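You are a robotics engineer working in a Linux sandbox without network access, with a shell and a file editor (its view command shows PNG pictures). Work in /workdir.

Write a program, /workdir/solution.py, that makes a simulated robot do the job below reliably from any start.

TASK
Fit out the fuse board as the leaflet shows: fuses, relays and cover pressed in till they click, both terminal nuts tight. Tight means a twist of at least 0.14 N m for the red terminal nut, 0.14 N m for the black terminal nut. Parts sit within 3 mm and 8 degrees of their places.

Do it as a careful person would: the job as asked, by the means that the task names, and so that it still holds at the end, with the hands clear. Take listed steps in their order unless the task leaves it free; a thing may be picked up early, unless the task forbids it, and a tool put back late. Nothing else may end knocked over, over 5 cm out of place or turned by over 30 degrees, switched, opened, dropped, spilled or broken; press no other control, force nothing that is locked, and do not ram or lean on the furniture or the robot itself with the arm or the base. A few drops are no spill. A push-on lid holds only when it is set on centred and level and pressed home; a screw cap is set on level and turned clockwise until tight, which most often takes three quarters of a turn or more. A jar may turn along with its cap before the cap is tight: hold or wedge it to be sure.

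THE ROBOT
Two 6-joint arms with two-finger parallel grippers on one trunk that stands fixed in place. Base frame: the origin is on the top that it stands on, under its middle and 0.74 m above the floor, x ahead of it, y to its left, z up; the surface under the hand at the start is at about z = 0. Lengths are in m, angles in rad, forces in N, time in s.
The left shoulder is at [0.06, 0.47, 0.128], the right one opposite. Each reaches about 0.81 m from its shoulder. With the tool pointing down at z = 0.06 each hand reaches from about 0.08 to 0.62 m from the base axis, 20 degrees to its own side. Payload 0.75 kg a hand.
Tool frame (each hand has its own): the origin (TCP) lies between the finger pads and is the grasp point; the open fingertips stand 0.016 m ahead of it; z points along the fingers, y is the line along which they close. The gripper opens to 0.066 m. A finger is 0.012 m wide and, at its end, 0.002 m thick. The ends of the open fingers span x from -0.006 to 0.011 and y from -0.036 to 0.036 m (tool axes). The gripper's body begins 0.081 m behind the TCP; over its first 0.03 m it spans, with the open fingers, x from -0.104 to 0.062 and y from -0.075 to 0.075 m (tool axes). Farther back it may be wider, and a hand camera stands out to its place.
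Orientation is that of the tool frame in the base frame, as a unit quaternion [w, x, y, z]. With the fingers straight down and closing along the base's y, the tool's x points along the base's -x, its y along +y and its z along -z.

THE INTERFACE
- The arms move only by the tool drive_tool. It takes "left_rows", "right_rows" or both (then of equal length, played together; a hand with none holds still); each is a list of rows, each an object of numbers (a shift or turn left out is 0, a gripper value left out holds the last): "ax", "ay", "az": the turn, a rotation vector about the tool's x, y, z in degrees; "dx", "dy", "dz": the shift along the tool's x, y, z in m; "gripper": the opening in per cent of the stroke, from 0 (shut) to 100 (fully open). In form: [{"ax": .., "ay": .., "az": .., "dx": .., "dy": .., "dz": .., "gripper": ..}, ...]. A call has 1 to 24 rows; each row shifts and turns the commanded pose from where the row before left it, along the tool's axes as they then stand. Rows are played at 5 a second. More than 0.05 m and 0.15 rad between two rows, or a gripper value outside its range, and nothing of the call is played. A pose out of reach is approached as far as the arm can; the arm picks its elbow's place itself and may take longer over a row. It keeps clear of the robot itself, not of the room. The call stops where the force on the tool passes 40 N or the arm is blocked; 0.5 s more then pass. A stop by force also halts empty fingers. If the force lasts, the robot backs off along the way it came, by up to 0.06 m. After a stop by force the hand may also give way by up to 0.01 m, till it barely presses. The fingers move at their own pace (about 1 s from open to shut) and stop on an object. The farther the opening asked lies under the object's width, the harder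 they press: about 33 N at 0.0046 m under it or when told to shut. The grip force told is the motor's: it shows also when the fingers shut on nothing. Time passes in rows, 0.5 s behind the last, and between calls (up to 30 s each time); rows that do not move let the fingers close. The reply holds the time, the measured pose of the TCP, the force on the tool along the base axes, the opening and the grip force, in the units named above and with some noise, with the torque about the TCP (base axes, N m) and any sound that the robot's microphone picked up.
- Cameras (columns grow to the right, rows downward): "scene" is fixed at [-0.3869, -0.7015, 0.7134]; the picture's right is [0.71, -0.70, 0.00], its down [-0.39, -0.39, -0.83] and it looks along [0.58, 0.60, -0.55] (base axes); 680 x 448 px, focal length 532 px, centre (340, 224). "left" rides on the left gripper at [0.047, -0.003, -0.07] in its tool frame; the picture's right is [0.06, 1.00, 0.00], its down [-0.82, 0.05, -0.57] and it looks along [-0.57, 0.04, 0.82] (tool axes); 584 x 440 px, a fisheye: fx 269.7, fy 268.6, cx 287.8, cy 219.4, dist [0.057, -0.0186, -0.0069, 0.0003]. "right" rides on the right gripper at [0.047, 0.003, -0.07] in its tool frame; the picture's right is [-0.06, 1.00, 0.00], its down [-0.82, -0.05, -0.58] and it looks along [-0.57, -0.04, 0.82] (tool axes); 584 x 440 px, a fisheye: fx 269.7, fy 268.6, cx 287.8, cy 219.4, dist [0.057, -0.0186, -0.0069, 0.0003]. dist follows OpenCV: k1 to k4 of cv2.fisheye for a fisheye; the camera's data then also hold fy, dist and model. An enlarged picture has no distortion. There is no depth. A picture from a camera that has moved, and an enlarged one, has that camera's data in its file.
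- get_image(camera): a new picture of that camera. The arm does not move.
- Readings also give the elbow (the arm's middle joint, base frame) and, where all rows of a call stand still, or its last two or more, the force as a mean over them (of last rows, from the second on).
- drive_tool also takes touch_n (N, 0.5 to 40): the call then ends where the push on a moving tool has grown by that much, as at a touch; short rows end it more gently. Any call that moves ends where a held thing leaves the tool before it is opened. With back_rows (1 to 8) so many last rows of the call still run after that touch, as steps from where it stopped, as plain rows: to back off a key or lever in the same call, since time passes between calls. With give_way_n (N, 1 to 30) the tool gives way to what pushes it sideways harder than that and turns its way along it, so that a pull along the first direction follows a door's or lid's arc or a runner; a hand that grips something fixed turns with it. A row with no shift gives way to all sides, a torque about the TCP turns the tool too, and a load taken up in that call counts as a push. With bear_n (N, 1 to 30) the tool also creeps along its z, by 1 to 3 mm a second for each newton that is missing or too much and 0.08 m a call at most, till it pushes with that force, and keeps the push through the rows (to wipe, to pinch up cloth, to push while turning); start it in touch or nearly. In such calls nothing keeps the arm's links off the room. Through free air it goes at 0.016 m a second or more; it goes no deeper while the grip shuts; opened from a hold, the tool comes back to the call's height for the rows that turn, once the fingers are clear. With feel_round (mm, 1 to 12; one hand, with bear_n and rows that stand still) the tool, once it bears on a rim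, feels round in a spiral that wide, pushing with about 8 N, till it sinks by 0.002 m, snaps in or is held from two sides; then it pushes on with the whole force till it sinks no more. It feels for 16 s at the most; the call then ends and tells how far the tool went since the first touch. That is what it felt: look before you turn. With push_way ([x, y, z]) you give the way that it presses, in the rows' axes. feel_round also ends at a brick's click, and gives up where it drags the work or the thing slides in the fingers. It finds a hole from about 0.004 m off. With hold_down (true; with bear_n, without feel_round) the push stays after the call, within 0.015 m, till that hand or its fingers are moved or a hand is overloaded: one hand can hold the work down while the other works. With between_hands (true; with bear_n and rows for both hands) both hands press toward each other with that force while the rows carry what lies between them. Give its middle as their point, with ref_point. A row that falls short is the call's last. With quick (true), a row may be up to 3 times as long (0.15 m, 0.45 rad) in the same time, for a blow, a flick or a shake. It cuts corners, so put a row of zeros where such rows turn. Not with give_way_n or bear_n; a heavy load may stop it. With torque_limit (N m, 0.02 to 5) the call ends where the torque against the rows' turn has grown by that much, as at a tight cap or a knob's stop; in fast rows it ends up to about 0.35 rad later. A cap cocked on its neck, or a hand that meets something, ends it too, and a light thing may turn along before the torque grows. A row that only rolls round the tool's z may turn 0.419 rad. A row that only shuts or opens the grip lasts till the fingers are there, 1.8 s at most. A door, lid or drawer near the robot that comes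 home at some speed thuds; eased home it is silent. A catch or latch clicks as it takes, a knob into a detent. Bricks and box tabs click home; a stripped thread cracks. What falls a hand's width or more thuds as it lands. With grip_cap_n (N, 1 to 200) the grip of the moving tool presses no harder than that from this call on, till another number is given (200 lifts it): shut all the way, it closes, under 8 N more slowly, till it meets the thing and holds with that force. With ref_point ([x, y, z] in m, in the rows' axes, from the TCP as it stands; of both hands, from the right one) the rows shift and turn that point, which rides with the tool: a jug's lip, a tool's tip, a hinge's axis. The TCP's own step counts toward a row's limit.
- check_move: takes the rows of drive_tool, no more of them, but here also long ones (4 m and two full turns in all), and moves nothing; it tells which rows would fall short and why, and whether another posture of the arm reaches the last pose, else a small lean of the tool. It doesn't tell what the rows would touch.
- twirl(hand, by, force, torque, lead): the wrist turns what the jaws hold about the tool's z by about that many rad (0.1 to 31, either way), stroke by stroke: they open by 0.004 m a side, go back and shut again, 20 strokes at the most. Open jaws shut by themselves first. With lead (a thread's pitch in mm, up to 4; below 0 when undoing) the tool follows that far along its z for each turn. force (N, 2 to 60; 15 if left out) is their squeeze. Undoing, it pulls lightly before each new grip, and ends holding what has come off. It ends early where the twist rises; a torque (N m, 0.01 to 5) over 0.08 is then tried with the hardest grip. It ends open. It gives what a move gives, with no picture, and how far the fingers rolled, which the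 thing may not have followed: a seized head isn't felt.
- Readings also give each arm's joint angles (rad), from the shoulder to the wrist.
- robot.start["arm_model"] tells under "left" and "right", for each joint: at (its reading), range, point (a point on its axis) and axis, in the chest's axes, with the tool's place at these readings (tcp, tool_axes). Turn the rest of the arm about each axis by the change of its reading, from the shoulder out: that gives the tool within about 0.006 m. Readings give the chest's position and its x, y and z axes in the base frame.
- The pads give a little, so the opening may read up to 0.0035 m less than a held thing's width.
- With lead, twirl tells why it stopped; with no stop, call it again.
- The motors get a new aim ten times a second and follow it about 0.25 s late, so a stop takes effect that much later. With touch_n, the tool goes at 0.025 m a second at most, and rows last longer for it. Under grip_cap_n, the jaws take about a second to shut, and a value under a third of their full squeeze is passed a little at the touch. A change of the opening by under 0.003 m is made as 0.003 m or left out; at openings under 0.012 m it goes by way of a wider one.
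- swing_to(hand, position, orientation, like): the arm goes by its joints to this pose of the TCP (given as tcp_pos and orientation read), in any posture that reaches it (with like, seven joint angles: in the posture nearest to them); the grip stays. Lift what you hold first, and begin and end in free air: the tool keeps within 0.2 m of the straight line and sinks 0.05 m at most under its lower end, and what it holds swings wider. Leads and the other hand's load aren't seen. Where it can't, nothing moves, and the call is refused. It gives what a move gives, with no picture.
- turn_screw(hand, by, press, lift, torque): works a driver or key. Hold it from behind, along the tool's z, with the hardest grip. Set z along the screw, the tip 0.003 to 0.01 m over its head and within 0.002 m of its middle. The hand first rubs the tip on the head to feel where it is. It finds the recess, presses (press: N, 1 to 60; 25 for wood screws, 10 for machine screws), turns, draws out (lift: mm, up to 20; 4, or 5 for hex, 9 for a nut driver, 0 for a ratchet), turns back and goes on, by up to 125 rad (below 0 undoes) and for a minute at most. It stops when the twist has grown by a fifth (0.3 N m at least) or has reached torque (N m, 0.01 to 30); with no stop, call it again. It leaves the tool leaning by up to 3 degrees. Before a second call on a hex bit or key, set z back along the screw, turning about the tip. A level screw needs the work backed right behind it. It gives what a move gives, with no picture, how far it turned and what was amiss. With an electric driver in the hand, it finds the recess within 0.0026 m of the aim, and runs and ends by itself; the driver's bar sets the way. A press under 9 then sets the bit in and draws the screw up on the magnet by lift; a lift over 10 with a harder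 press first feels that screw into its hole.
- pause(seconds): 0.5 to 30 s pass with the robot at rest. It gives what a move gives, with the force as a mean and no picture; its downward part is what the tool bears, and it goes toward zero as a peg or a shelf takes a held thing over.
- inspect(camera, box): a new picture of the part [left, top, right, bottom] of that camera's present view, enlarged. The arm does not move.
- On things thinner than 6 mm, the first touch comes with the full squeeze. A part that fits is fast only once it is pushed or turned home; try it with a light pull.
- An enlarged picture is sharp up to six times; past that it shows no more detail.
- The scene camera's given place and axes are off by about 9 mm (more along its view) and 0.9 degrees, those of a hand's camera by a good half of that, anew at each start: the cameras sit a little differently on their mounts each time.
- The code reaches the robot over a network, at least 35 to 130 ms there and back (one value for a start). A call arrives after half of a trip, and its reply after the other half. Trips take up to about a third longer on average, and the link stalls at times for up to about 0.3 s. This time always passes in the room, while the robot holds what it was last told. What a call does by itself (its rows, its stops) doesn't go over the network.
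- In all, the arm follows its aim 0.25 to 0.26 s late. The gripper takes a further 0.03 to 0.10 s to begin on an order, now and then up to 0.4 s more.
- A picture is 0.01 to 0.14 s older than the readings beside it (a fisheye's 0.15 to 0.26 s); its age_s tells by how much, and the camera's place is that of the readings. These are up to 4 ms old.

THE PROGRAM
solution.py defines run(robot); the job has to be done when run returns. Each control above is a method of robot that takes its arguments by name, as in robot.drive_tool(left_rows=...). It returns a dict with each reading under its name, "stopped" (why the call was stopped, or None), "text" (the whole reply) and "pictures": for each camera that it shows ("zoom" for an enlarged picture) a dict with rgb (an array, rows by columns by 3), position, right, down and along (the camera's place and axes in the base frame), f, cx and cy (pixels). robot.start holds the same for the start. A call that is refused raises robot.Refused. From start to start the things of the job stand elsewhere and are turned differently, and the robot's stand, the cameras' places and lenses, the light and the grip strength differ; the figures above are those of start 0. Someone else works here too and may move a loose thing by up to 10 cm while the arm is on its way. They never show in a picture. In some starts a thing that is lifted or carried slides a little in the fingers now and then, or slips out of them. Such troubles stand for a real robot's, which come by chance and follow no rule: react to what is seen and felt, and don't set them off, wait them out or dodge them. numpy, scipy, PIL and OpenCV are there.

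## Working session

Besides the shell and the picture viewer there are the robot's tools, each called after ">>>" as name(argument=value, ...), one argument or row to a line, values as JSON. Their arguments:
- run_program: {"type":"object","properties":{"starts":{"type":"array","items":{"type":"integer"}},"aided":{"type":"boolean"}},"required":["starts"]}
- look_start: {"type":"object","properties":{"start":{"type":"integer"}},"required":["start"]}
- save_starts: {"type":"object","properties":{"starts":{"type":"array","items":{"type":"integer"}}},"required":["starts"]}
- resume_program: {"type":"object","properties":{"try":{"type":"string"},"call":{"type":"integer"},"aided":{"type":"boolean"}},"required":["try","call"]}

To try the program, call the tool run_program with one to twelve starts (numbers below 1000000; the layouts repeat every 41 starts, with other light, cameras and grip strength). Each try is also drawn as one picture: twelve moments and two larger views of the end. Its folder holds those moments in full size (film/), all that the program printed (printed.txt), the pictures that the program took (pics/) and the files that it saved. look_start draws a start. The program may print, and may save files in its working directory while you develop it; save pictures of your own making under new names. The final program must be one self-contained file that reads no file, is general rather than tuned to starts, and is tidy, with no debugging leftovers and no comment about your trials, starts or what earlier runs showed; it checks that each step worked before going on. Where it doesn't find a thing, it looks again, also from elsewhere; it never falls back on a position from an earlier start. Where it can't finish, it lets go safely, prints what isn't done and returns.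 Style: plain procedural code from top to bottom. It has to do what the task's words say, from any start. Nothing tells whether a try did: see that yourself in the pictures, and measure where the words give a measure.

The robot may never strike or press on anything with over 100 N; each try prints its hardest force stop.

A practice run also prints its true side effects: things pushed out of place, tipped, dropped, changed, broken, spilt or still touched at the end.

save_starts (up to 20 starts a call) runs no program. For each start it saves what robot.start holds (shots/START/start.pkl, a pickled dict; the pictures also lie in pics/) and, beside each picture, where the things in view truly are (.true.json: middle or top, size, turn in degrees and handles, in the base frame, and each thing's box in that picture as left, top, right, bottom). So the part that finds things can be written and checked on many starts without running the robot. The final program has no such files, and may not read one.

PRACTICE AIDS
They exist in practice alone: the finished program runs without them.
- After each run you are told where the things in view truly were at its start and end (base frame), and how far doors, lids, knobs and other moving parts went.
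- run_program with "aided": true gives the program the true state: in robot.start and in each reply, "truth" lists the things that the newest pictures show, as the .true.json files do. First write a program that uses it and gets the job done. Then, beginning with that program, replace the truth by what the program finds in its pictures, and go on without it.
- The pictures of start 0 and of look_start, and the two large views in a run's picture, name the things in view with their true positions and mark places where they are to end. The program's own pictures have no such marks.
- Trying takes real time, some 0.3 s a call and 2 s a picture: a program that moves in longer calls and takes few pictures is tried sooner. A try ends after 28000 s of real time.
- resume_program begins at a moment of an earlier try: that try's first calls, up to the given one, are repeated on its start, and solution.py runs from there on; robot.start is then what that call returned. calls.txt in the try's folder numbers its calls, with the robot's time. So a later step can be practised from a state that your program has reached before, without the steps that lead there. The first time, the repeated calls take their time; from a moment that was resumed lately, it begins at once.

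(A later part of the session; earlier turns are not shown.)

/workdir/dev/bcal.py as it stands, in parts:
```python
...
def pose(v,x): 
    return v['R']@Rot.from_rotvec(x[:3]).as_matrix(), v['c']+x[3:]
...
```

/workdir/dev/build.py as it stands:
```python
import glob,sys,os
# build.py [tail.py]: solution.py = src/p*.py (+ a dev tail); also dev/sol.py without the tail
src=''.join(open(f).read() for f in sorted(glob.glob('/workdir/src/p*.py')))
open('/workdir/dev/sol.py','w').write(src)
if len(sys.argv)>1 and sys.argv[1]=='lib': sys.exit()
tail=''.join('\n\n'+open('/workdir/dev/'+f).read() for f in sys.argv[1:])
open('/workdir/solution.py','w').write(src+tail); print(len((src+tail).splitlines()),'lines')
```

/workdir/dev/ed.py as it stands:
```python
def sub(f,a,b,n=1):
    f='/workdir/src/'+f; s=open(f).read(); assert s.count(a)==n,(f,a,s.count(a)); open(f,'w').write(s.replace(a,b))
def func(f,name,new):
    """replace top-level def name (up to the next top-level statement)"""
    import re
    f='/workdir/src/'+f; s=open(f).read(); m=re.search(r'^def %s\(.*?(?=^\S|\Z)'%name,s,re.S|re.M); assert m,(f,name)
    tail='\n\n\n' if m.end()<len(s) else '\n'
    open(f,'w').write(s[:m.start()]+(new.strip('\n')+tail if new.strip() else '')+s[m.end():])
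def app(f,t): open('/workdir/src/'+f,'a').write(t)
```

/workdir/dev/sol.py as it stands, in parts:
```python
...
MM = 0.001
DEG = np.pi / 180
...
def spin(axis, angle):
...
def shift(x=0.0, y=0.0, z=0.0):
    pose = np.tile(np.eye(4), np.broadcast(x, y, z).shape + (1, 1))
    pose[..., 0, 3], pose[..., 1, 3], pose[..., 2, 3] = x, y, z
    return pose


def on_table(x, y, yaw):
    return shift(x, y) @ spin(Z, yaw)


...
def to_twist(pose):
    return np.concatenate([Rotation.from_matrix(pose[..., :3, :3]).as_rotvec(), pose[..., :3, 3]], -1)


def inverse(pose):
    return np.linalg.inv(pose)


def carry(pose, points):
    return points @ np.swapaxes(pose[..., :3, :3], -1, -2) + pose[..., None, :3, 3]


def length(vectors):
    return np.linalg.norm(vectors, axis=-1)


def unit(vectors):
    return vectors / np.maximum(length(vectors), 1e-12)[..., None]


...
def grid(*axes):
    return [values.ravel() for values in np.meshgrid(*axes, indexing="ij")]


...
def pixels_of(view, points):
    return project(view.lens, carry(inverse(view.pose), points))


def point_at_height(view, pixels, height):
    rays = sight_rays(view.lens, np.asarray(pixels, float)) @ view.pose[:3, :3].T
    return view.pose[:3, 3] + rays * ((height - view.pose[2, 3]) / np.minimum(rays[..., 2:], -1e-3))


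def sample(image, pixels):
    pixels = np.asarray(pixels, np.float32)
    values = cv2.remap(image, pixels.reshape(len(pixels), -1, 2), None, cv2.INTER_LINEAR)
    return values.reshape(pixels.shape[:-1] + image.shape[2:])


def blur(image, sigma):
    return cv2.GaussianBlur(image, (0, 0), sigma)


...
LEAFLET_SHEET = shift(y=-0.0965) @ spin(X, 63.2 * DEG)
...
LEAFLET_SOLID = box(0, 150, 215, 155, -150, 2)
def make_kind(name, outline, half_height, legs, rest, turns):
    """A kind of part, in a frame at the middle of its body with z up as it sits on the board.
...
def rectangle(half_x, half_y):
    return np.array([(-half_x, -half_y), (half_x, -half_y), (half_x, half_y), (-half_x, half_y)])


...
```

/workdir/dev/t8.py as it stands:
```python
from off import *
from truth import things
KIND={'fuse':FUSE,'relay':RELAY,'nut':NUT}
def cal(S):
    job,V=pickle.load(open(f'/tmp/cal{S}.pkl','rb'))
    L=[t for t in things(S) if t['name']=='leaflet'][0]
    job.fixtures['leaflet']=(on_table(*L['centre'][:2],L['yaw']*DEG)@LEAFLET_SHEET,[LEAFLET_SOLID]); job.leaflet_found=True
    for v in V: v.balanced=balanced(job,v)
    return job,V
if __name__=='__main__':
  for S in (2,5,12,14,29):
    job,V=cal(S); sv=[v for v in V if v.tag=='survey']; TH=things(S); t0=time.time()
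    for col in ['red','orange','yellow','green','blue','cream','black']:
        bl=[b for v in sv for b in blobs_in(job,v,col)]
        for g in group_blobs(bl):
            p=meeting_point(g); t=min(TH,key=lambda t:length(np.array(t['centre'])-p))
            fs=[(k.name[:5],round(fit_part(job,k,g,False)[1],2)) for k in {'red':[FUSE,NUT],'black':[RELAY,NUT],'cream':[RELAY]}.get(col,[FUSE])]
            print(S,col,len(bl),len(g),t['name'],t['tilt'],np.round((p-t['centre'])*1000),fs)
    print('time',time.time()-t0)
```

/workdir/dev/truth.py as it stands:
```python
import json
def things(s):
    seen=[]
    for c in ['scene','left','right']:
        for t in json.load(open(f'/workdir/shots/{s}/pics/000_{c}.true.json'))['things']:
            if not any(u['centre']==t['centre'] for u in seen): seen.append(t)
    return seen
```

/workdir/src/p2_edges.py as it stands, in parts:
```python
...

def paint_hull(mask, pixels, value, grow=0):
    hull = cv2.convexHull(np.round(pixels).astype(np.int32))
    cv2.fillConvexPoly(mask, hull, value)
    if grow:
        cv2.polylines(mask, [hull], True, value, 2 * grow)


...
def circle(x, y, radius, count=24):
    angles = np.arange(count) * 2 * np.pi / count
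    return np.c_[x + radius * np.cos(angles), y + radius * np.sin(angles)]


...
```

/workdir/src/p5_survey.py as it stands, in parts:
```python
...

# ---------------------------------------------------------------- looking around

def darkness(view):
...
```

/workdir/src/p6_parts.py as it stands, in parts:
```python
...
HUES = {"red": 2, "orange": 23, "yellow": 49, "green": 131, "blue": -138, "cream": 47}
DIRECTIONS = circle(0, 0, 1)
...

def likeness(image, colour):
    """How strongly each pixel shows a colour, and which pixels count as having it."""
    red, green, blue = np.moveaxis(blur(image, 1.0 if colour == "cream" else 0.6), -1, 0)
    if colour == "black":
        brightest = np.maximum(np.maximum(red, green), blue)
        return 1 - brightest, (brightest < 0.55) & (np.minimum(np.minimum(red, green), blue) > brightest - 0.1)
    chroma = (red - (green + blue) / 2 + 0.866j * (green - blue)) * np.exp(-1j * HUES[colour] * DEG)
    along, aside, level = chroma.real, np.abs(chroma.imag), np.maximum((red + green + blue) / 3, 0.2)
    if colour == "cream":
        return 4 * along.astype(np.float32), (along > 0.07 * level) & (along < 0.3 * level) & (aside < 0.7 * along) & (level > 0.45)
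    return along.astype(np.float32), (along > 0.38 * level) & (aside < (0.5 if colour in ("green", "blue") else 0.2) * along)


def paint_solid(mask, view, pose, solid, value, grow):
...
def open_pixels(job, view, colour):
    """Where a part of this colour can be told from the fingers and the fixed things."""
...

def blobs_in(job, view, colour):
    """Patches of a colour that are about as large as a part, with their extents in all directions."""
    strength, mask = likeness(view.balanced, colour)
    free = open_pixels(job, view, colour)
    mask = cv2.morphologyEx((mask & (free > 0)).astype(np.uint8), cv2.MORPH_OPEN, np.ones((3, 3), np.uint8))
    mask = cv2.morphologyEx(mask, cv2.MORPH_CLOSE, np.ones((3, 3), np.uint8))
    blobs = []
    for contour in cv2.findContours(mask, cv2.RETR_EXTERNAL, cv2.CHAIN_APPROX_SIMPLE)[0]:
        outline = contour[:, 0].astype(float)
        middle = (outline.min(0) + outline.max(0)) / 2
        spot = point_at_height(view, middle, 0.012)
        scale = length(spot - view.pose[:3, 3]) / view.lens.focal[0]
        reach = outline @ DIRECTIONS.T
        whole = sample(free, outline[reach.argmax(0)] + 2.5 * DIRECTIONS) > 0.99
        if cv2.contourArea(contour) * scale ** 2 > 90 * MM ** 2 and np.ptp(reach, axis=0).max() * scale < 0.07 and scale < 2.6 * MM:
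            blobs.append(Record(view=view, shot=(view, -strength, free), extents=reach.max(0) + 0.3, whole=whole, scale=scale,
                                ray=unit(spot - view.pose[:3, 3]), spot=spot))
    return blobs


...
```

View /workdir/view/a.png

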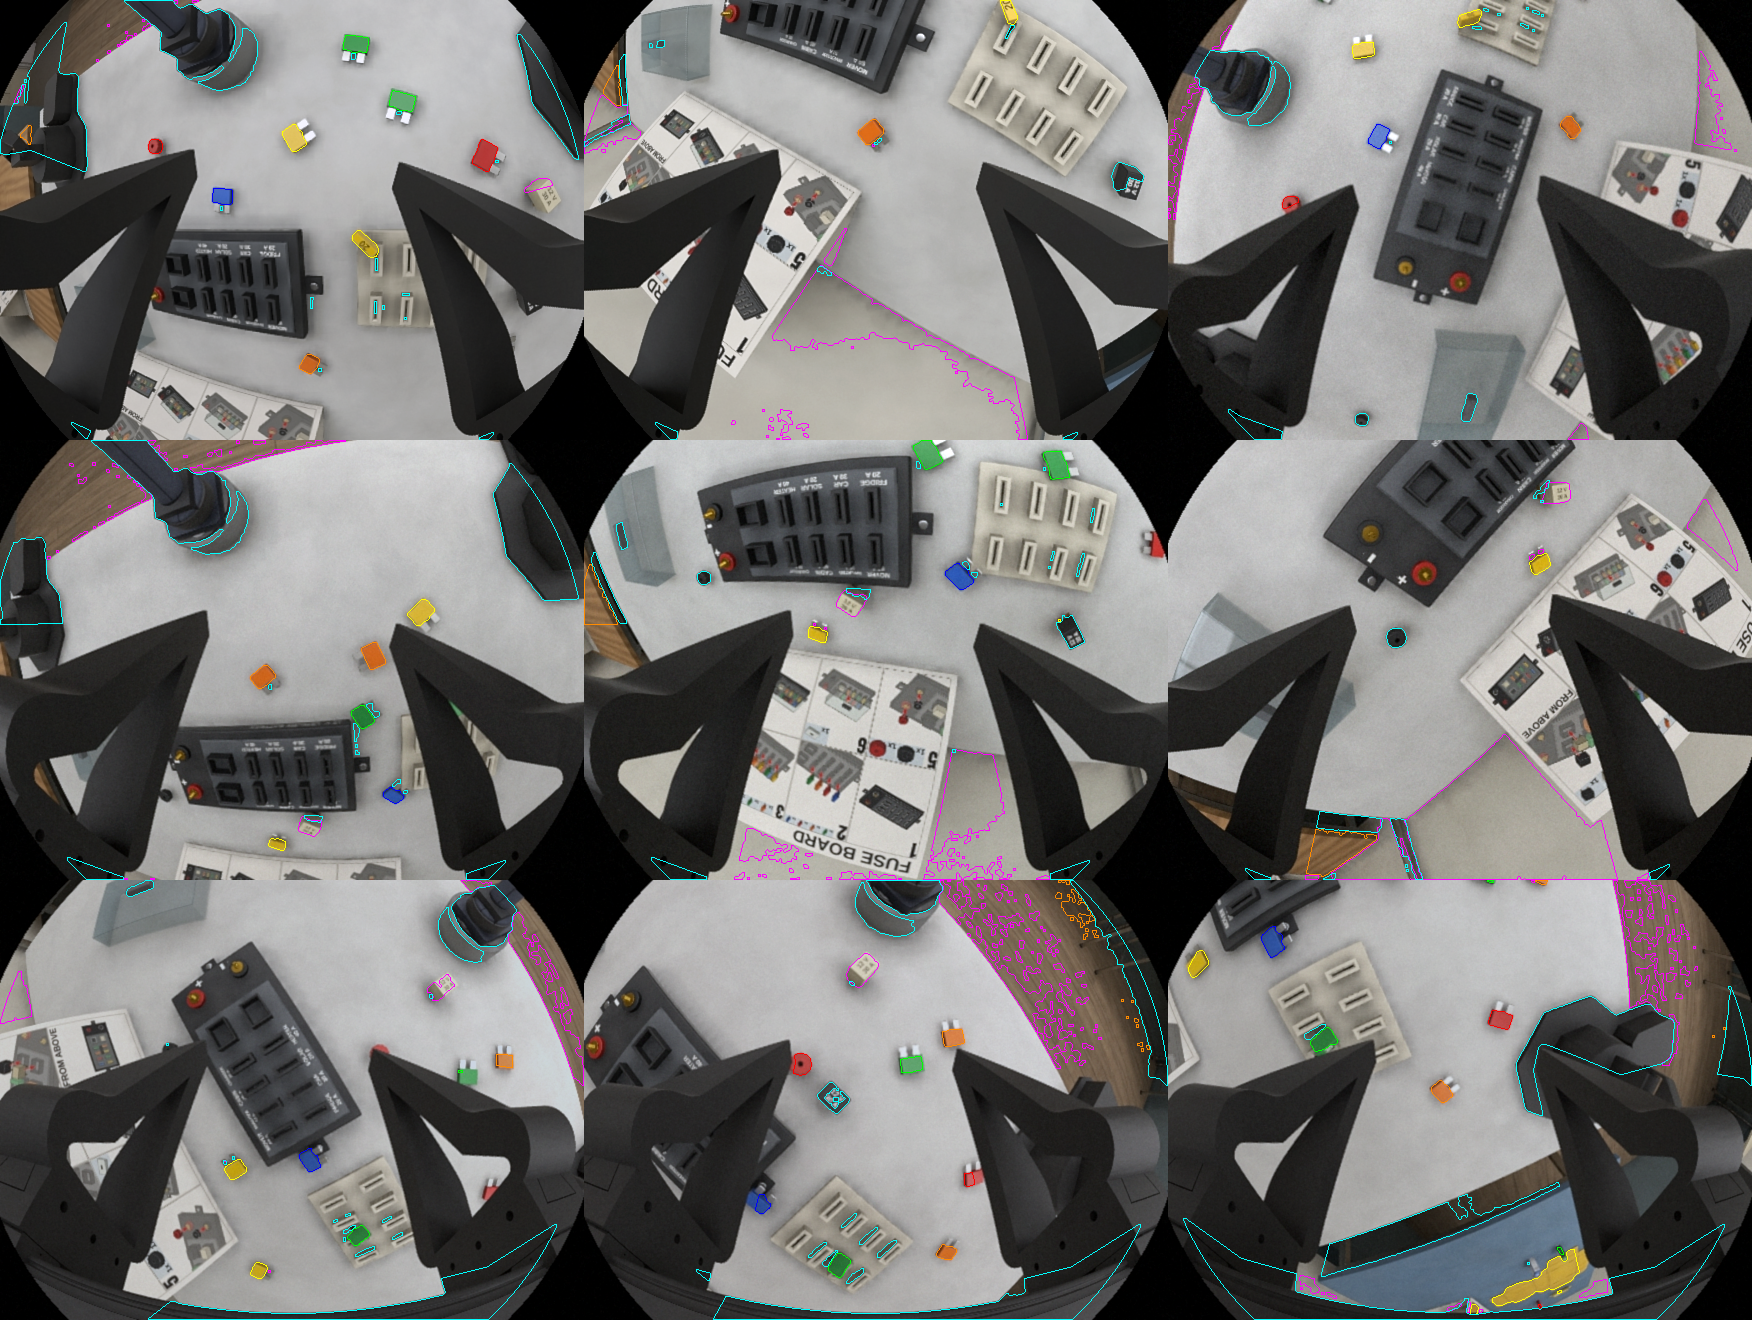

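```bash
cd /workdir && python3 - <<'E'
import sys; sys.path.insert(0,'dev')
from ed import *
func('p6_parts.py','likeness','''
def likeness(image, colour):
    """How strongly each pixel shows a colour, and which pixels count as having it."""
    red, green, blue = np.moveaxis(blur(image, 1.0 if colour == "cream" else 0.6), -1, 0)
    level = np.maximum((red + green + blue) / 3, 0.2)
    chroma = (red - (green + blue) / 2 + 0.866j * (green - blue)) * np.exp(-1j * HUES.get(colour, 0) * DEG)
    along, aside = chroma.real.astype(np.float32), np.abs(chroma.imag)
    if colour == "black":
        return 1 - level, (level < 0.53) & (np.abs(chroma) < 0.075)
    if colour == "cream":
        return 4 * along, (along > 0.07 * level) & (along < 0.3 * level) & (aside < 0.6 * along) & (level > 0.45)
    return along, (along > 0.38 * level) & (aside < (0.5 if colour in ("green", "blue") else 0.2) * along)
''')
func('p6_parts.py','blobs_in','''
def grown(mask, pixels):
    return cv2.dilate(mask.astype(np.uint8), cv2.getStructuringElement(cv2.MORPH_ELLIPSE, (2 * pixels + 1,) * 2)) > 0


def blobs_in(job, view, colour):
    """Patches of a colour that are about as large as a part, with their extents in all directions."""
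    strength, mask = likeness(view.balanced, colour)
    free = open_pixels(job, view, colour)
    mask = ~grown(~grown(mask & (free > 0), 1), 1 if colour in HUES else 2)
    _, labels, boxes, middles = cv2.connectedComponentsWithStats((mask if colour in HUES else grown(mask, 1)).astype(np.uint8))
    blobs = []
    for label, ((left, top, width, height, area), middle) in enumerate(zip(boxes, middles)):
        spot = point_at_height(view, middle, 0.012)
        scale = length(spot - view.pose[:3, 3]) / view.lens.focal[0]
        if label == 0 or area * scale ** 2 < 150 * MM ** 2 or max(width, height) * scale > 0.07 or scale > 2.3 * MM:
            continue
        corner = np.maximum([left - 6, top - 6], 0)
        crop = np.s_[corner[1]:top + height + 6, corner[0]:left + width + 6]
        own, values = labels[crop] == label, strength[crop]
        ring = grown(own, 5) & ~grown(own, 2) & (free[crop] > 0)
        inside, outside = np.median(values[own]), np.median(values[ring]) if ring.any() else 1.0
        if inside - outside < 0.2:
            continue
        fine = cv2.resize(np.where(grown(own, 2) & (free[crop] > 0), values, outside), None, fx=3, fy=3)
        outline = (np.argwhere(fine > 0.45 * inside + 0.55 * outside)[:, ::-1] - 1) / 3 + corner
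        reach = outline @ DIRECTIONS.T
        whole = sample(free, outline[reach.argmax(0)] + 2 * DIRECTIONS) > 0.99
        blobs.append(Record(view=view, shot=(view, -strength, free), extents=reach.max(0) + 0.2, whole=whole,
                            scale=scale, spot=spot, ray=unit(spot - view.pose[:3, 3])))
    return blobs
''')
sub('p5_survey.py','''# ---------------------------------------------------------------- looking around
''','''def find_leaflet(job, views):
    """Find the leaning plane on which the views agree about the print, and the sheet's place along it."""
    across, up = np.meshgrid(np.arange(-0.48, 0.48, 0.008), np.arange(0.025, 0.28, 0.008))
    points = np.stack([across, up, 0 * up], -1)
    prints = [np.clip(blur(view.grey, 2) - blur(view.grey, 7), -0.15, 0.15) * (blur(view.free, 7) > 0.97) for view in views]

    def agreement(x, yaw):
        spots = carry(on_table(x, 0, yaw) @ LEAFLET_SHEET, points)
        seen = np.array([sample(image, pixels_of(view, spots)) for view, image in zip(views, prints)])
        columns = ((seen.sum(0) ** 2 - (seen ** 2).sum(0)) / np.maximum((seen != 0).sum(0), 1)).sum(0)
        return np.convolve(columns, np.ones(52), "same")

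    x, yaw = 0.6, -90 * DEG
    for step, count in ((0.014, 10), (0.004, 3)):
        steps = np.arange(-count, count + 1) * step
        x, yaw = max(zip(*grid(x + steps, yaw + 3.5 * steps[np.abs(steps) < 0.08])), key=lambda place: agreement(*place).max())
    sums = agreement(x, yaw)
    sheet = on_table(x, 0, yaw) @ shift(x=across[0, sums > 0.95 * sums.max()].mean()) @ LEAFLET_SHEET
    job.fixtures["leaflet"], job.leaflet_found = (sheet, [LEAFLET_SOLID]), True


# ---------------------------------------------------------------- looking around
''')
E
python3 dev/build.py lib; cd dev; cat > t10.py <<'E'
from t8 import *
for S in (2,5,12,14,29):
    job,V=cal(S); true=job.fixtures['leaflet'][0]
    for vs in ([v for v in V if v.tag=='survey'],[v for v in V if v.tag=='board']+[[v for v in V if v.arm is a][0] for a in job.arms]):
        t0=time.time(); find_leaflet(job,vs); print(S,len(vs),to_twist(inverse(true)@job.fixtures['leaflet'][0])*np.repeat([57.3,1000],3),time.time()-t0)
E
python3 t10.py; sed -i 's/round(fit_part(job,k,g,False)\[1\],2)/float(round(fit_part(job,k,g,False)[1],2))/' t8.py; python3 t8.py
```

```text
2 10 [-0.    1.61  0.81 -3.05  2.13 -4.21] 0.7556936740875244
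2 8 [-0.    2.32  1.17 14.44 -1.23  2.43] 0.6033565998077393
5 9 [-0.   -0.72 -0.36  3.64  0.22 -0.44] 0.7570192813873291
5 8 [-0.   -0.72 -0.36 -0.36  0.25 -0.49] 0.742469072341919
12 9 [  0.    -2.33  -1.18 -35.29  -1.09   2.16] 0.7692577838897705
12 8 [ -0.     0.89   0.45   9.44 -71.18 140.92] 0.6673028469085693
14 10 [ 0.    0.35  0.18  1.29  2.51 -4.97] 0.8388354778289795
14 8 [ 0.    0.35  0.18  1.29  2.51 -4.97] 0.6338505744934082
29 9 [ 0.    0.55  0.28  1.9   2.12 -4.19] 0.7706413269042969
29 8 [  0.     0.55   0.28 -10.09   2.06  -4.07] 0.5507791042327881
2 red 6 3 red terminal nut 0 [-3. -1.  1.] [('fuse', 4.29), ('termi', 1.06)]
2 orange 9 5 orange fuse 90 [ 5. -5.  5.] [('fuse', 1.47)]
2 orange 9 4 orange fuse 90 [4. 1. 2.] [('fuse', 2.16)]
2 yellow 8 4 yellow fuse 90 [-1. -7. -0.] [('fuse', 1.68)]
2 yellow 8 4 yellow fuse 100 [-3.  4.  3.] [('fuse', 3.39)]
2 green 8 4 green fuse 90 [-7.  4. -0.] [('fuse', 1.89)]
2 green 8 4 green fuse 90 [-6. -3. -0.] [('fuse', 1.8)]
2 blue 5 5 blue fuse 90 [-1.  5.  0.] [('fuse', 1.76)]
2 cream 17 4 yellow fuse 90 [-0. -7. -1.] [('relay', 5.34)]
2 cream 17 4 yellow fuse 100 [-4.  5.  4.] [('relay', 4.85)]
2 cream 17 4 orange fuse 90 [ 1. -1.  4.] [('relay', 4.89)]
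2 cream 17 4 cream relay 0 [-1. -2.  8.] [('relay', 0.87)]
2 black 19 4 black terminal nut 0 [ 0. -0. -9.] [('relay', 6.57), ('termi', 1.24)]
2 black 19 4 fuse cover 0 [-2. -3. 20.] [('relay', 10.55), ('termi', 14.77)]
2 black 19 3 black relay 0 [ -2.  -0. -12.] [('relay', 1.38), ('termi', 3.91)]
2 black 19 2 green fuse 90 [-66.  68.  12.] [('relay', 4.48), ('termi', 4.12)]
2 black 19 2 yellow fuse 100 [ 32. -32.   1.] [('relay', 5.8), ('termi', 3.13)]
2 black 19 2 yellow fuse 100 [ 89. -39.  11.] [('relay', 4.02), ('termi', 4.62)]
time 1.305483102798462
5 red 6 4 red terminal nut 0 [-2.  0. -2.] [('fuse', 3.13), ('termi', 0.67)]
5 red 6 2 red fuse 90 [ 2. -6.  4.] [('fuse', 1.87), ('termi', 2.57)]
5 orange 7 5 orange fuse 90 [-1. -9.  1.] [('fuse', 1.62)]
5 orange 7 2 orange fuse 90 [ 5. -9.  0.] [('fuse', 1.4)]
5 yellow 7 4 yellow fuse 0 [3. 1. 5.] [('fuse', 9.2)]
5 yellow 7 3 yellow fuse 90 [ 4. -5. -2.] [('fuse', 1.56)]
5 green 3 2 green fuse 90 [-3.  3.  1.] [('fuse', 2.6)]
5 blue 4 4 blue fuse 90 [-6.  0. -2.] [('fuse', 1.6)]
5 cream 16 5 orange fuse 90 [ 2. -9.  0.] [('relay', 5.79)]
5 cream 16 3 yellow fuse 90 [ 4. -5. -1.] [('relay', 5.94)]
5 cream 16 2 cream relay 0 [ -1.  10. -24.] [('relay', 0.74)]
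5 cream 16 2 orange fuse 90 [ 6. -7. -3.] [('relay', 4.9)]
5 black 9 4 black terminal nut 0 [-5. -5. -1.] [('relay', 6.77), ('termi', 0.72)]
5 black 9 3 black relay 0 [ 5.  1. -7.] [('relay', 0.67), ('termi', 3.99)]
time 0.8687708377838135
12 red 4 2 red fuse 90 [-1.  5.  3.] [('fuse', 2.2), ('termi', 2.09)]
12 red 4 2 red terminal nut 0 [ -0.  -1. -12.] [('fuse', 2.92), ('termi', 0.62)]
12 orange 8 4 orange fuse 90 [-1.  7. -2.] [('fuse', 1.46)]
12 orange 8 4 orange fuse 90 [-5. -4. -2.] [('fuse', 1.45)]
12 yellow 5 3 yellow fuse 90 [ 7. -4.  1.] [('fuse', 1.98)]
12 yellow 5 2 yellow fuse 90 [-5. -3.  2.] [('fuse', 1.44)]
12 green 8 5 green fuse 90 [ 3. -6. -1.] [('fuse', 1.86)]
12 green 8 3 green fuse 84 [ 3. -6. -4.] [('fuse', 1.62)]
12 blue 5 5 blue fuse 101 [ 6. -4. -3.] [('fuse', 2.59)]
12 cream 13 5 cream relay 0 [ 0. -0.  7.] [('relay', 1.56)]
12 cream 13 3 yellow fuse 90 [ 3. -3.  2.] [('relay', 5.47)]
12 cream 13 2 yellow fuse 90 [-6. -3.  3.] [('relay', 4.91)]
12 cream 13 2 orange fuse 90 [-5. -4. -1.] [('relay', 5.7)]
12 black 11 4 black terminal nut 0 [ 1. -2.  0.] [('relay', 6.78), ('termi', 0.66)]
12 black 11 4 black relay 0 [ 2.  0. -1.] [('relay', 1.69), ('termi', 5.37)]
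time 0.8913629055023193
14 red 7 4 red terminal nut 0 [1. 3. 1.] [('fuse', 4.4), ('termi', 0.7)]
14 red 7 3 red fuse 90 [9. 3. 6.] [('fuse', 2.96), ('termi', 1.53)]
14 orange 6 3 orange fuse 90 [6. 6. 1.] [('fuse', 1.59)]
14 orange 6 3 orange fuse 90 [7. 0. 4.] [('fuse', 2.42)]
14 yellow 10 6 yellow fuse 90 [ 3. 10. -3.] [('fuse', 2.1)]
14 yellow 10 4 yellow fuse 90 [ 1. -3.  4.] [('fuse', 2.41)]
14 green 9 6 green fuse 51 [-1.  5.  6.] [('fuse', 6.56)]
14 green 9 3 green fuse 90 [ 5.  7. -0.] [('fuse', 2.23)]
14 blue 6 6 blue fuse 108 [ 7.  4. -3.] [('fuse', 3.05)]
14 cream 18 5 yellow fuse 90 [  8.  10. -13.] [('relay', 4.51)]
14 cream 18 4 cream relay 0 [ 1.  1. -1.] [('relay', 1.14)]
14 cream 18 4 yellow fuse 90 [ 3.  1. -1.] [('relay', 5.37)]
14 cream 18 2 orange fuse 90 [ 7. -0.  8.] [('relay', 5.18)]
14 black 18 5 fuse cover 0 [ 2.  5. 25.] [('relay', 11.55), ('termi', 15.52)]
14 black 18 4 black relay 0 [  2.   4. -13.] [('relay', 3.99), ('termi', 3.13)]
14 black 18 3 black terminal nut 0 [ 5.  3. -2.] [('relay', 6.59), ('termi', 0.55)]
14 black 18 2 green fuse 51 [  9.  -6. -10.] [('relay', 5.7), ('termi', 2.51)]
time 1.0079100131988525
29 red 5 3 red terminal nut 0 [ 3. -2.  0.] [('fuse', 4.27), ('termi', 1.52)]
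29 red 5 2 red fuse 71 [-2. -2.  2.] [('fuse', 5.42), ('termi', 5.6)]
29 orange 7 4 orange fuse 90 [-6.  3. -1.] [('fuse', 1.64)]
29 orange 7 3 orange fuse 90 [ 3.  4. -2.] [('fuse', 1.6)]
29 yellow 4 2 yellow fuse 90 [-12.   0.   5.] [('fuse', 7.38)]
29 yellow 4 2 yellow fuse 90 [-3.  6.  3.] [('fuse', 1.98)]
29 green 9 5 green fuse 84 [-5. -2.  1.] [('fuse', 2.72)]
29 green 9 4 green fuse 90 [ 4.  5. -3.] [('fuse', 1.81)]
29 blue 5 5 blue fuse 90 [-5.  2.  1.] [('fuse', 1.89)]
29 cream 6 2 cream relay 0 [-5. -0.  5.] [('relay', 0.78)]
29 cream 6 2 yellow fuse 90 [-12.   1.   0.] [('relay', 4.01)]
29 cream 6 2 yellow fuse 90 [-3.  6.  4.] [('relay', 4.63)]
29 black 12 5 black relay 0 [ 3.  2. -7.] [('relay', 3.57), ('termi', 5.57)]
29 black 12 3 fuse cover 0 [ 6.  3. 23.] [('relay', 10.67), ('termi', 14.86)]
29 black 12 2 black terminal nut 0 [ 1. -0. -1.] [('relay', 6.87), ('termi', 1.17)]
time 0.8840677738189697
```

```bash
cd /workdir && python3 - <<'E'
import sys; sys.path.insert(0,'dev')
from ed import *
sub('p6_parts.py','''    mask = ~grown(~grown(mask & (free > 0), 1), 1 if colour in HUES else 2)
    _, labels, boxes, middles = cv2.connectedComponentsWithStats((mask if colour in HUES else grown(mask, 1)).astype(np.uint8))
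''','''    mask = grown(~grown(~grown(mask & (free > 0), 2), 3), 1)
    _, labels, boxes, middles = cv2.connectedComponentsWithStats(mask.astype(np.uint8))
''')
sub('p6_parts.py','''        return 4 * along, (along > 0.07 * level) & (along < 0.3 * level) & (aside < 0.6 * along) & (level > 0.45)''',
'''        return 4 * along, (along > 0.07 * level) & (aside < 0.6 * along) & (level > 0.45) & ~grown(np.abs(chroma) > 0.3, 3)''')
sub('p6_parts.py','''def grown(mask, pixels):
    return cv2.dilate(mask.astype(np.uint8), cv2.getStructuringElement(cv2.MORPH_ELLIPSE, (2 * pixels + 1,) * 2)) > 0


''','')
sub('p2_edges.py','''def paint_hull(''','''def grown(mask, pixels):
    return cv2.dilate(mask.astype(np.uint8), cv2.getStructuringElement(cv2.MORPH_ELLIPSE, (2 * pixels + 1,) * 2)) > 0


def paint_hull(''')
E
python3 dev/build.py lib; cd dev; cat > t11.py <<'E'
from t8 import *
from scipy.optimize import minimize
D={'fuse':[],'relay':[],'nut':[]}
for S in (2,5,12,14,29):
    job,V=cal(S)
    for v in V:
        t=v.tag
        if not isinstance(t,dict) or 'cover' in t['name']: continue
        k=t['name'].split()[-1]
        if k=='fuse' and (t['tilt']!=90 or t['centre'][2]>0.006): continue
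        bl=blobs_in(job,v,t['name'].split()[0])
        if not bl: print('none',S,t['name']); continue
        b=min(bl,key=lambda b:length(b.spot-t['centre']))
        if b.whole.all(): D[k].append((job,b,t))
def cost(k,p,show=False):
    if k=='fuse': K=make_kind('f',rectangle(p[0],p[1]),p[2],[],shift(z=4.5*MM)@spin(Y,90*DEG),None)
    if k=='relay': K=make_kind('f',rectangle(p[0],p[1]),p[2],[],shift(z=(36-p[2])*MM),None)
    if k=='nut': K=make_kind('f',circle(0,0,p[0]),p[2],[],shift(z=8*MM),None)
    out=[]
    for job,b,t in D[k]:
        c=b.spot+b.ray*(K.rest[2,3]-b.spot[2])/b.ray[2]
        level=spin(Z,np.arange(0,180,2)*DEG)@shift(z=-K.rest[2,3])@K.rest
        P=shift(*c)@level; ways=DIRECTIONS
        gap=b.extents-(pixels_of(b.view,carry(P,K.hull))@ways.T).max(1); r=gap-gap@ways@inverse(ways.T@ways)@ways.T
        m=np.abs(r).mean(1)*b.scale*1000; out.append(m.min())
        if show: print(t['name'],'%.2f'%m.min(),np.round(r[m.argmin()].mean()*b.scale*1000,2),end='; ')
    return np.mean(out)
for k,p in (('fuse',[4.5,14.5,10.5]),('relay',[14,11,13]),('nut',[11.8,0,8])):
    r=minimize(lambda p:cost(k,p),p,method='Nelder-Mead',options=dict(xatol=.03,fatol=.002)); print(k,len(D[k]),r.x,r.fun,cost(k,p)); cost(k,r.x,True); print()
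E
python3 t11.py
```

```text
none 29 black relay
fuse 31 [ 1.3  14.26 10.14] 0.20138655475497505 0.9273002594072969
green fuse 0.16 0.09; blue fuse 0.25 -0.13; orange fuse 0.12 0.04; yellow fuse 0.29 -0.2; green fuse 0.21 -0.16; red fuse 0.23 0.21; orange fuse 0.16 -0.03; blue fuse 0.15 0.06; orange fuse 0.15 0.08; yellow fuse 0.19 0.17; green fuse 0.21 0.2; green fuse 0.18 0.16; red fuse 0.20 0.17; orange fuse 0.23 0.19; yellow fuse 0.18 -0.09; orange fuse 0.23 0.16; green fuse 0.47 -0.47; orange fuse 0.31 -0.16; yellow fuse 0.21 -0.08; red fuse 0.15 0.06; yellow fuse 0.22 -0.09; green fuse 0.16 0.02; orange fuse 0.15 0.08; yellow fuse 0.18 0.04; red fuse 0.16 0.08; orange fuse 0.15 0.04; blue fuse 0.21 -0.06; orange fuse 0.23 0.2; orange fuse 0.12 0.03; green fuse 0.17 0.06; yellow fuse 0.21 0.21; 
relay 9 [13.53 10.54 13.18] 0.5775989784411668 0.7963031461097818
black relay 1.14 0.8; cream relay 0.32 -0.25; black relay 0.34 -0.16; cream relay 0.20 0.04; cream relay 0.35 0.34; black relay 0.42 -0.02; cream relay 0.32 0.06; black relay 1.85 1.64; cream relay 0.26 -0.0; 
nut 10 [12.52  0.    4.69] 0.4078250398320046 0.5835346655327454
black terminal nut 0.69 0.63; red terminal nut 0.16 -0.14; red terminal nut 0.35 -0.31; black terminal nut 1.17 1.17; red terminal nut 0.25 -0.19; black terminal nut 0.15 0.08; red terminal nut 0.44 -0.43; black terminal nut 0.60 0.46; black terminal nut 0.14 0.12; red terminal nut 0.13 -0.03; 
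```

```bash
cd /workdir/dev; cat > t12.py <<'E'
from t8 import *
ims=[]
for S,names in ((2,['blue fuse','red fuse','black relay','black terminal nut']),(12,['green fuse','black relay','cream relay']),(29,['yellow fuse','black relay'])):
    job,V=cal(S)
    for n in names:
        v=[v for v in V if isinstance(v.tag,dict) and v.tag['name']==n][0]; u=pixels_of(v,np.array([v.tag['centre']]))[0].astype(int)
        c=np.s_[u[1]-45:u[1]+45,u[0]-45:u[0]+45]; s,m=likeness(v.balanced,n.split()[0]); B=v.balanced
        sat=(B.max(2)-B.min(2))/B.mean(2)
        ims+=[np.clip(B[c][...,::-1]*200,0,255).astype(np.uint8),np.clip(s[c]*250+20,0,255).astype(np.uint8),np.clip(sat[c]*170,0,255).astype(np.uint8),(m[c]*200+open_pixels(job,v,n.split()[0])[c]*55).astype(np.uint8)]
sheet(ims,8,sc=2.5)
E
python3 t12.py
```

```text
/workdir/dev/t12.py:8: RuntimeWarning: invalid value encountered in divide
  sat=(B.max(2)-B.min(2))/B.mean(2)
```

View /workdir/view/a.png

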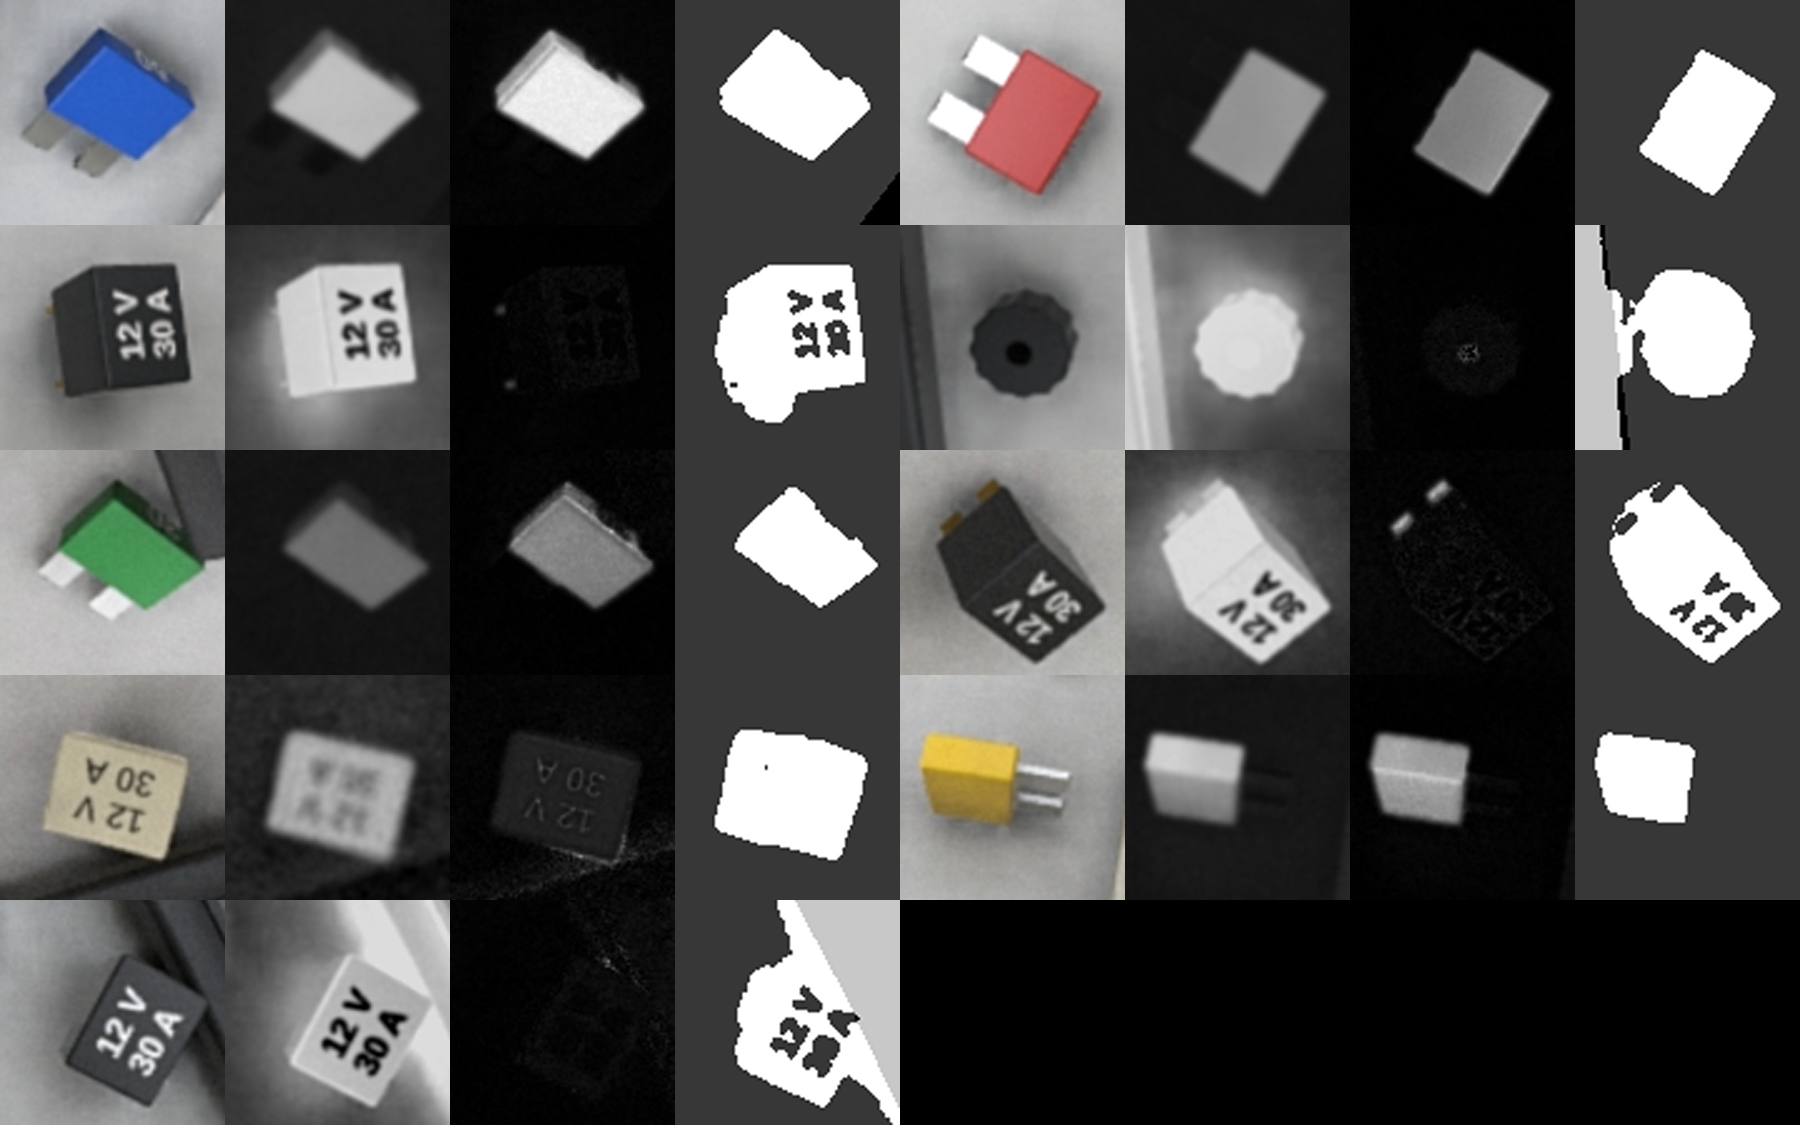

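```bash
cd /workdir && python3 - <<'E'
import sys; sys.path.insert(0,'dev')
from ed import *
func('p6_parts.py','likeness','''
def likeness(image, colour):
    """How strongly each pixel shows a colour, and which pixels count as having it."""
    red, green, blue = np.moveaxis(blur(image, 0.9 if colour == "cream" else 0.5), -1, 0)
    level = np.maximum((red + green + blue) / 3, 0.12)
    tint = (red - (green + blue) / 2 + 0.866j * (green - blue)) * np.exp(-1j * HUES.get(colour, 0) * DEG) / (level + 0.1)
    along, aside = tint.real.astype(np.float32), np.abs(tint.imag)
    if colour == "black":
        shade = -np.log(level)
        sharp = np.hypot(*np.gradient(blur(shade, 0.6))) > 0.1
        return shade, (level < 0.55) & (np.abs(tint) < 0.13) & grown(sharp, 1)
    if colour == "cream":
        return 5 * along, (along > 0.06) & (aside < 0.6 * along) & (level > 0.35) & ~grown(np.abs(tint) > 0.3, 3)
    return along, (along > 0.3) & (aside < (0.5 if colour in ("green", "blue") else 0.2) * along)
''')
func('p6_parts.py','blobs_in','''
def blobs_in(job, view, colour):
    """Patches of a colour that are about as large as a part, with their extents in all directions."""
    strength, mask = likeness(view.balanced, colour)
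    free = open_pixels(job, view, colour)
    mask = ~grown(~grown(mask & (free > 0), 2), 2) if colour == "black" else grown(~grown(~grown(mask & (free > 0), 1), 2), 1)
    blobs = []
    for contour in cv2.findContours(mask.astype(np.uint8), cv2.RETR_EXTERNAL, cv2.CHAIN_APPROX_SIMPLE)[0]:
        hull, (left, top, width, height) = cv2.convexHull(contour), cv2.boundingRect(contour)
        spot = point_at_height(view, [left + (width - 1) / 2, top + (height - 1) / 2], 0.012)
        scale = length(spot - view.pose[:3, 3]) / view.lens.focal[0]
        if cv2.contourArea(hull) * scale ** 2 < 120 * MM ** 2 or max(width, height) * scale > 0.07 or scale > 2.3 * MM:
            continue
        corner = np.maximum([left - 6, top - 6], 0)
        crop = np.s_[corner[1]:top + height + 6, corner[0]:left + width + 6]
        values, usable = strength[crop], free[crop] > 0
        own = cv2.fillConvexPoly(np.zeros(values.shape, np.uint8), hull - corner, 1) > 0
        ring = grown(own, 4) & ~grown(own, 2) & usable
        inside, outside = np.median(values[own]), np.median(values[ring]) if ring.any() else np.inf
        if inside - outside < 0.22:
            continue
        fine = cv2.resize(np.where(grown(own, 1) & usable, values, outside), None, fx=3, fy=3)
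        outline = (np.argwhere(fine > (inside + outside) / 2)[:, ::-1] - 1) / 3 + corner
        reach = outline @ DIRECTIONS.T
        whole = sample(free, outline[reach.argmax(0)] + 2 * DIRECTIONS) > 0.99
        blobs.append(Record(view=view, shot=(view, -strength, free), extents=reach.max(0) + 0.2, whole=whole,
                            scale=scale, spot=spot, ray=unit(spot - view.pose[:3, 3])))
    return blobs
''')
E
python3 dev/build.py lib; cd dev; python3 t11.py;  python3 t8.py | grep -E "black|cream|red"
```

```text
none 29 black relay
fuse 31 [ 2.84 14.03  9.93] 0.20512894723348654 0.9136094565457689
green fuse 0.15 -0.12; blue fuse 0.20 -0.08; orange fuse 0.11 0.06; yellow fuse 0.36 -0.31; green fuse 0.30 -0.29; red fuse 0.25 0.25; orange fuse 0.19 -0.09; blue fuse 0.16 0.09; orange fuse 0.14 0.07; yellow fuse 0.18 0.18; green fuse 0.14 0.13; green fuse 0.12 0.03; red fuse 0.16 0.15; orange fuse 0.15 0.0; yellow fuse 0.20 -0.12; orange fuse 0.27 0.25; green fuse 0.40 -0.39; orange fuse 0.26 0.05; yellow fuse 0.26 0.11; red fuse 0.17 -0.15; yellow fuse 0.21 -0.03; green fuse 0.21 -0.18; orange fuse 0.13 0.06; yellow fuse 0.19 0.11; red fuse 0.17 -0.04; orange fuse 0.16 -0.05; blue fuse 0.19 0.01; orange fuse 0.22 0.21; orange fuse 0.20 0.16; green fuse 0.17 0.02; yellow fuse 0.34 0.33; 
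relay 9 [13.4  10.52 12.93] 0.48760920215857023 0.8116357572556612
black relay 0.33 -0.01; cream relay 0.23 -0.08; black relay 0.43 -0.3; cream relay 0.25 0.23; cream relay 0.61 0.57; black relay 0.35 0.0; cream relay 0.40 -0.21; black relay 1.41 0.97; cream relay 0.37 0.19; 
nut 10 [12.3   0.    4.86] 0.2352594766483927 0.4572450129488942
black terminal nut 0.11 0.06; red terminal nut 0.15 -0.12; red terminal nut 0.14 -0.07; black terminal nut 1.01 0.99; red terminal nut 0.18 -0.02; black terminal nut 0.13 0.04; red terminal nut 0.19 -0.15; black terminal nut 0.22 0.09; black terminal nut 0.08 -0.02; red terminal nut 0.13 -0.05; 
2 red 6 3 red terminal nut 0 [-3. -0.  1.] [('fuse', 3.97), ('termi', 1.14)]
2 cream 5 4 cream relay 0 [-1. -1.  5.] [('relay', 0.81)]
2 black 30 4 black terminal nut 0 [ 0. -0. -9.] [('relay', 6.74), ('termi', 0.92)]
2 black 30 4 fuse cover 0 [-2. -3. 20.] [('relay', 10.53), ('termi', 14.7)]
2 black 30 3 green fuse 90 [-60.  78.  -2.] [('relay', 2.9), ('termi', 4.21)]
2 black 30 3 green fuse 90 [-63.  46.  -7.] [('relay', 4.47), ('termi', 3.16)]
2 black 30 3 black relay 0 [ -3.   1. -11.] [('relay', 1.34), ('termi', 4.14)]
2 black 30 2 cream relay 0 [ -0. -13.  -7.] [('relay', 6.28), ('termi', 3.06)]
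2 black 30 2 yellow fuse 100 [ 90. -36.  11.] [('relay', 3.5), ('termi', 4.72)]
2 black 30 2 yellow fuse 100 [ 30. -35.  10.] [('relay', 4.62), ('termi', 3.65)]
2 black 30 2 yellow fuse 100 [ 30. -70.   9.] [('relay', 3.7), ('termi', 4.74)]
5 red 6 4 red terminal nut 0 [-3.  0. -2.] [('fuse', 3.11), ('termi', 0.92)]
5 red 6 2 red fuse 90 [ 2. -5.  3.] [('fuse', 1.84), ('termi', 2.54)]
5 black 18 4 black terminal nut 0 [-5. -5. -1.] [('relay', 6.8), ('termi', 0.9)]
5 black 18 4 fuse cover 0 [-1. -5. 21.] [('relay', 10.56), ('termi', 14.92)]
5 black 18 3 black relay 0 [ 4.  0. -1.] [('relay', 0.72), ('termi', 4.23)]
12 red 3 2 red fuse 90 [-1.  6.  2.] [('fuse', 2.36), ('termi', 1.93)]
12 cream 6 5 cream relay 0 [-1. -0.  6.] [('relay', 1.15)]
12 black 17 4 black relay 0 [ 4.  2. -2.] [('relay', 1.48), ('termi', 5.55)]
12 black 17 4 black terminal nut 0 [ 0. -1.  0.] [('relay', 6.71), ('termi', 1.08)]
12 black 17 4 fuse cover 0 [ 0. -1. 24.] [('relay', 10.78), ('termi', 14.76)]
14 red 7 4 red terminal nut 0 [0. 4. 0.] [('fuse', 4.29), ('termi', 0.85)]
14 red 7 3 red fuse 90 [8. 4. 5.] [('fuse', 2.63), ('termi', 1.3)]
14 cream 5 4 cream relay 0 [ 1.  1. -1.] [('relay', 1.82)]
14 black 29 5 green fuse 51 [  4. -10.  10.] [('relay', 4.73), ('termi', 7.46)]
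14 black 29 5 fuse cover 0 [ 2.  5. 25.] [('relay', 11.52), ('termi', 15.4)]
14 black 29 4 black relay 0 [ 2.  4. -2.] [('relay', 1.77), ('termi', 5.26)]
14 black 29 3 green fuse 51 [-46.  58. -24.] [('relay', 3.75), ('termi', 2.81)]
14 black 29 3 black terminal nut 0 [ 5.  3. -3.] [('relay', 6.33), ('termi', 0.96)]
14 black 29 2 green fuse 51 [ 10.  51. -14.] [('relay', 14.58), ('termi', 11.78)]
14 black 29 2 green fuse 51 [ 10. -16. -24.] [('relay', 8.26), ('termi', 4.64)]
29 red 5 3 red terminal nut 0 [ 3. -2.  0.] [('fuse', 4.47), ('termi', 1.83)]
29 red 5 2 red fuse 71 [-2. -2.  3.] [('fuse', 5.33), ('termi', 5.2)]
29 cream 5 2 cream relay 0 [-4.  0.  6.] [('relay', 0.83)]
29 black 21 5 black relay 0 [ 2.  2. -0.] [('relay', 1.21), ('termi', 5.38)]
29 black 21 4 fuse cover 0 [ 6.  0. 22.] [('relay', 10.38), ('termi', 14.46)]
29 black 21 2 black terminal nut 0 [ 1. -0. -4.] [('relay', 7.24), ('termi', 0.9)]
```

```bash
cd /workdir/dev && python3 - <<'E'
s=open('t11.py').read()
s=s[:s.index('def cost')]+'''
def cost(k,p,show=False):
    if k=='fuse': r=p[0]; K=make_kind('f',rectangle(4.5-r,14.5-r),p[1]-r,[],shift(z=4.5*MM)@spin(Y,90*DEG),None)
    if k=='relay': r=p[0]; K=make_kind('f',rectangle(14-r,11-r),p[1]-r,[],shift(z=(36-p[1])*MM),None)
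    if k=='nut': r=p[0]; K=make_kind('f',circle(0,0,12-r),p[1]-r,[],shift(z=(16-p[1])*MM),None)
    out=[]
    for job,b,t in D[k]:
        c=b.spot+b.ray*(K.rest[2,3]-b.spot[2])/b.ray[2]
        level=spin(Z,np.arange(0,180,2)*DEG)@shift(z=-K.rest[2,3])@K.rest
        P=shift(*c)@level; ways=DIRECTIONS
        gap=b.extents-(pixels_of(b.view,carry(P,K.hull))@ways.T).max(1)-(r+p[2])*MM/b.scale; rr=gap-gap@ways@inverse(ways.T@ways)@ways.T
        m=np.abs(rr).mean(1)*b.scale*1000; out.append(m.min())
        if show: print('%.2f'%m.min(),np.round(rr[m.argmin()].mean()*b.scale*1000,2),end='; ')
    return np.mean(out)
for k,p in (('fuse',[1.5,10.5,-.2]),('relay',[1.5,13,-.2]),('nut',[1,6,-.2])):
    r=minimize(lambda p:cost(k,p),p,method='Nelder-Mead',options=dict(xatol=.03,fatol=.002)); print(k,len(D[k]),r.x,r.fun,cost(k,p)); cost(k,r.x,True); print()
'''
open('t11.py','w').write(s)
E
python3 t11.py
```

```text
none 29 black relay
fuse 31 [ 1.56 10.38 -0.21] 0.19053071252807274 0.21442883269579274
0.22 -0.19; 0.25 -0.25; 0.09 0.06; 0.41 -0.4; 0.38 -0.38; 0.23 0.23; 0.13 -0.1; 0.12 0.07; 0.10 0.1; 0.10 0.1; 0.13 0.1; 0.08 0.0; 0.12 0.12; 0.11 -0.1; 0.16 -0.16; 0.17 0.14; 0.58 -0.55; 0.23 -0.16; 0.22 -0.12; 0.27 -0.25; 0.16 -0.02; 0.21 -0.2; 0.09 0.05; 0.16 0.08; 0.10 -0.06; 0.13 -0.08; 0.11 0.02; 0.17 0.13; 0.19 0.06; 0.17 0.02; 0.32 0.32; 
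relay 9 [ 2.15 14.39  0.47] 0.45879751875582564 0.6669196547181746
0.26 -0.12; 0.25 -0.19; 0.51 -0.43; 0.17 0.12; 0.53 0.47; 0.33 -0.08; 0.44 -0.31; 1.35 0.92; 0.28 0.12; 
nut 10 [-4.78  1.37 -0.6 ] 0.2119500438722112 0.33617467124567485
0.13 0.07; 0.09 -0.04; 0.27 -0.26; 0.79 0.75; 0.15 0.0; 0.12 0.04; 0.15 -0.12; 0.21 0.14; 0.10 -0.02; 0.11 0.01; 
```

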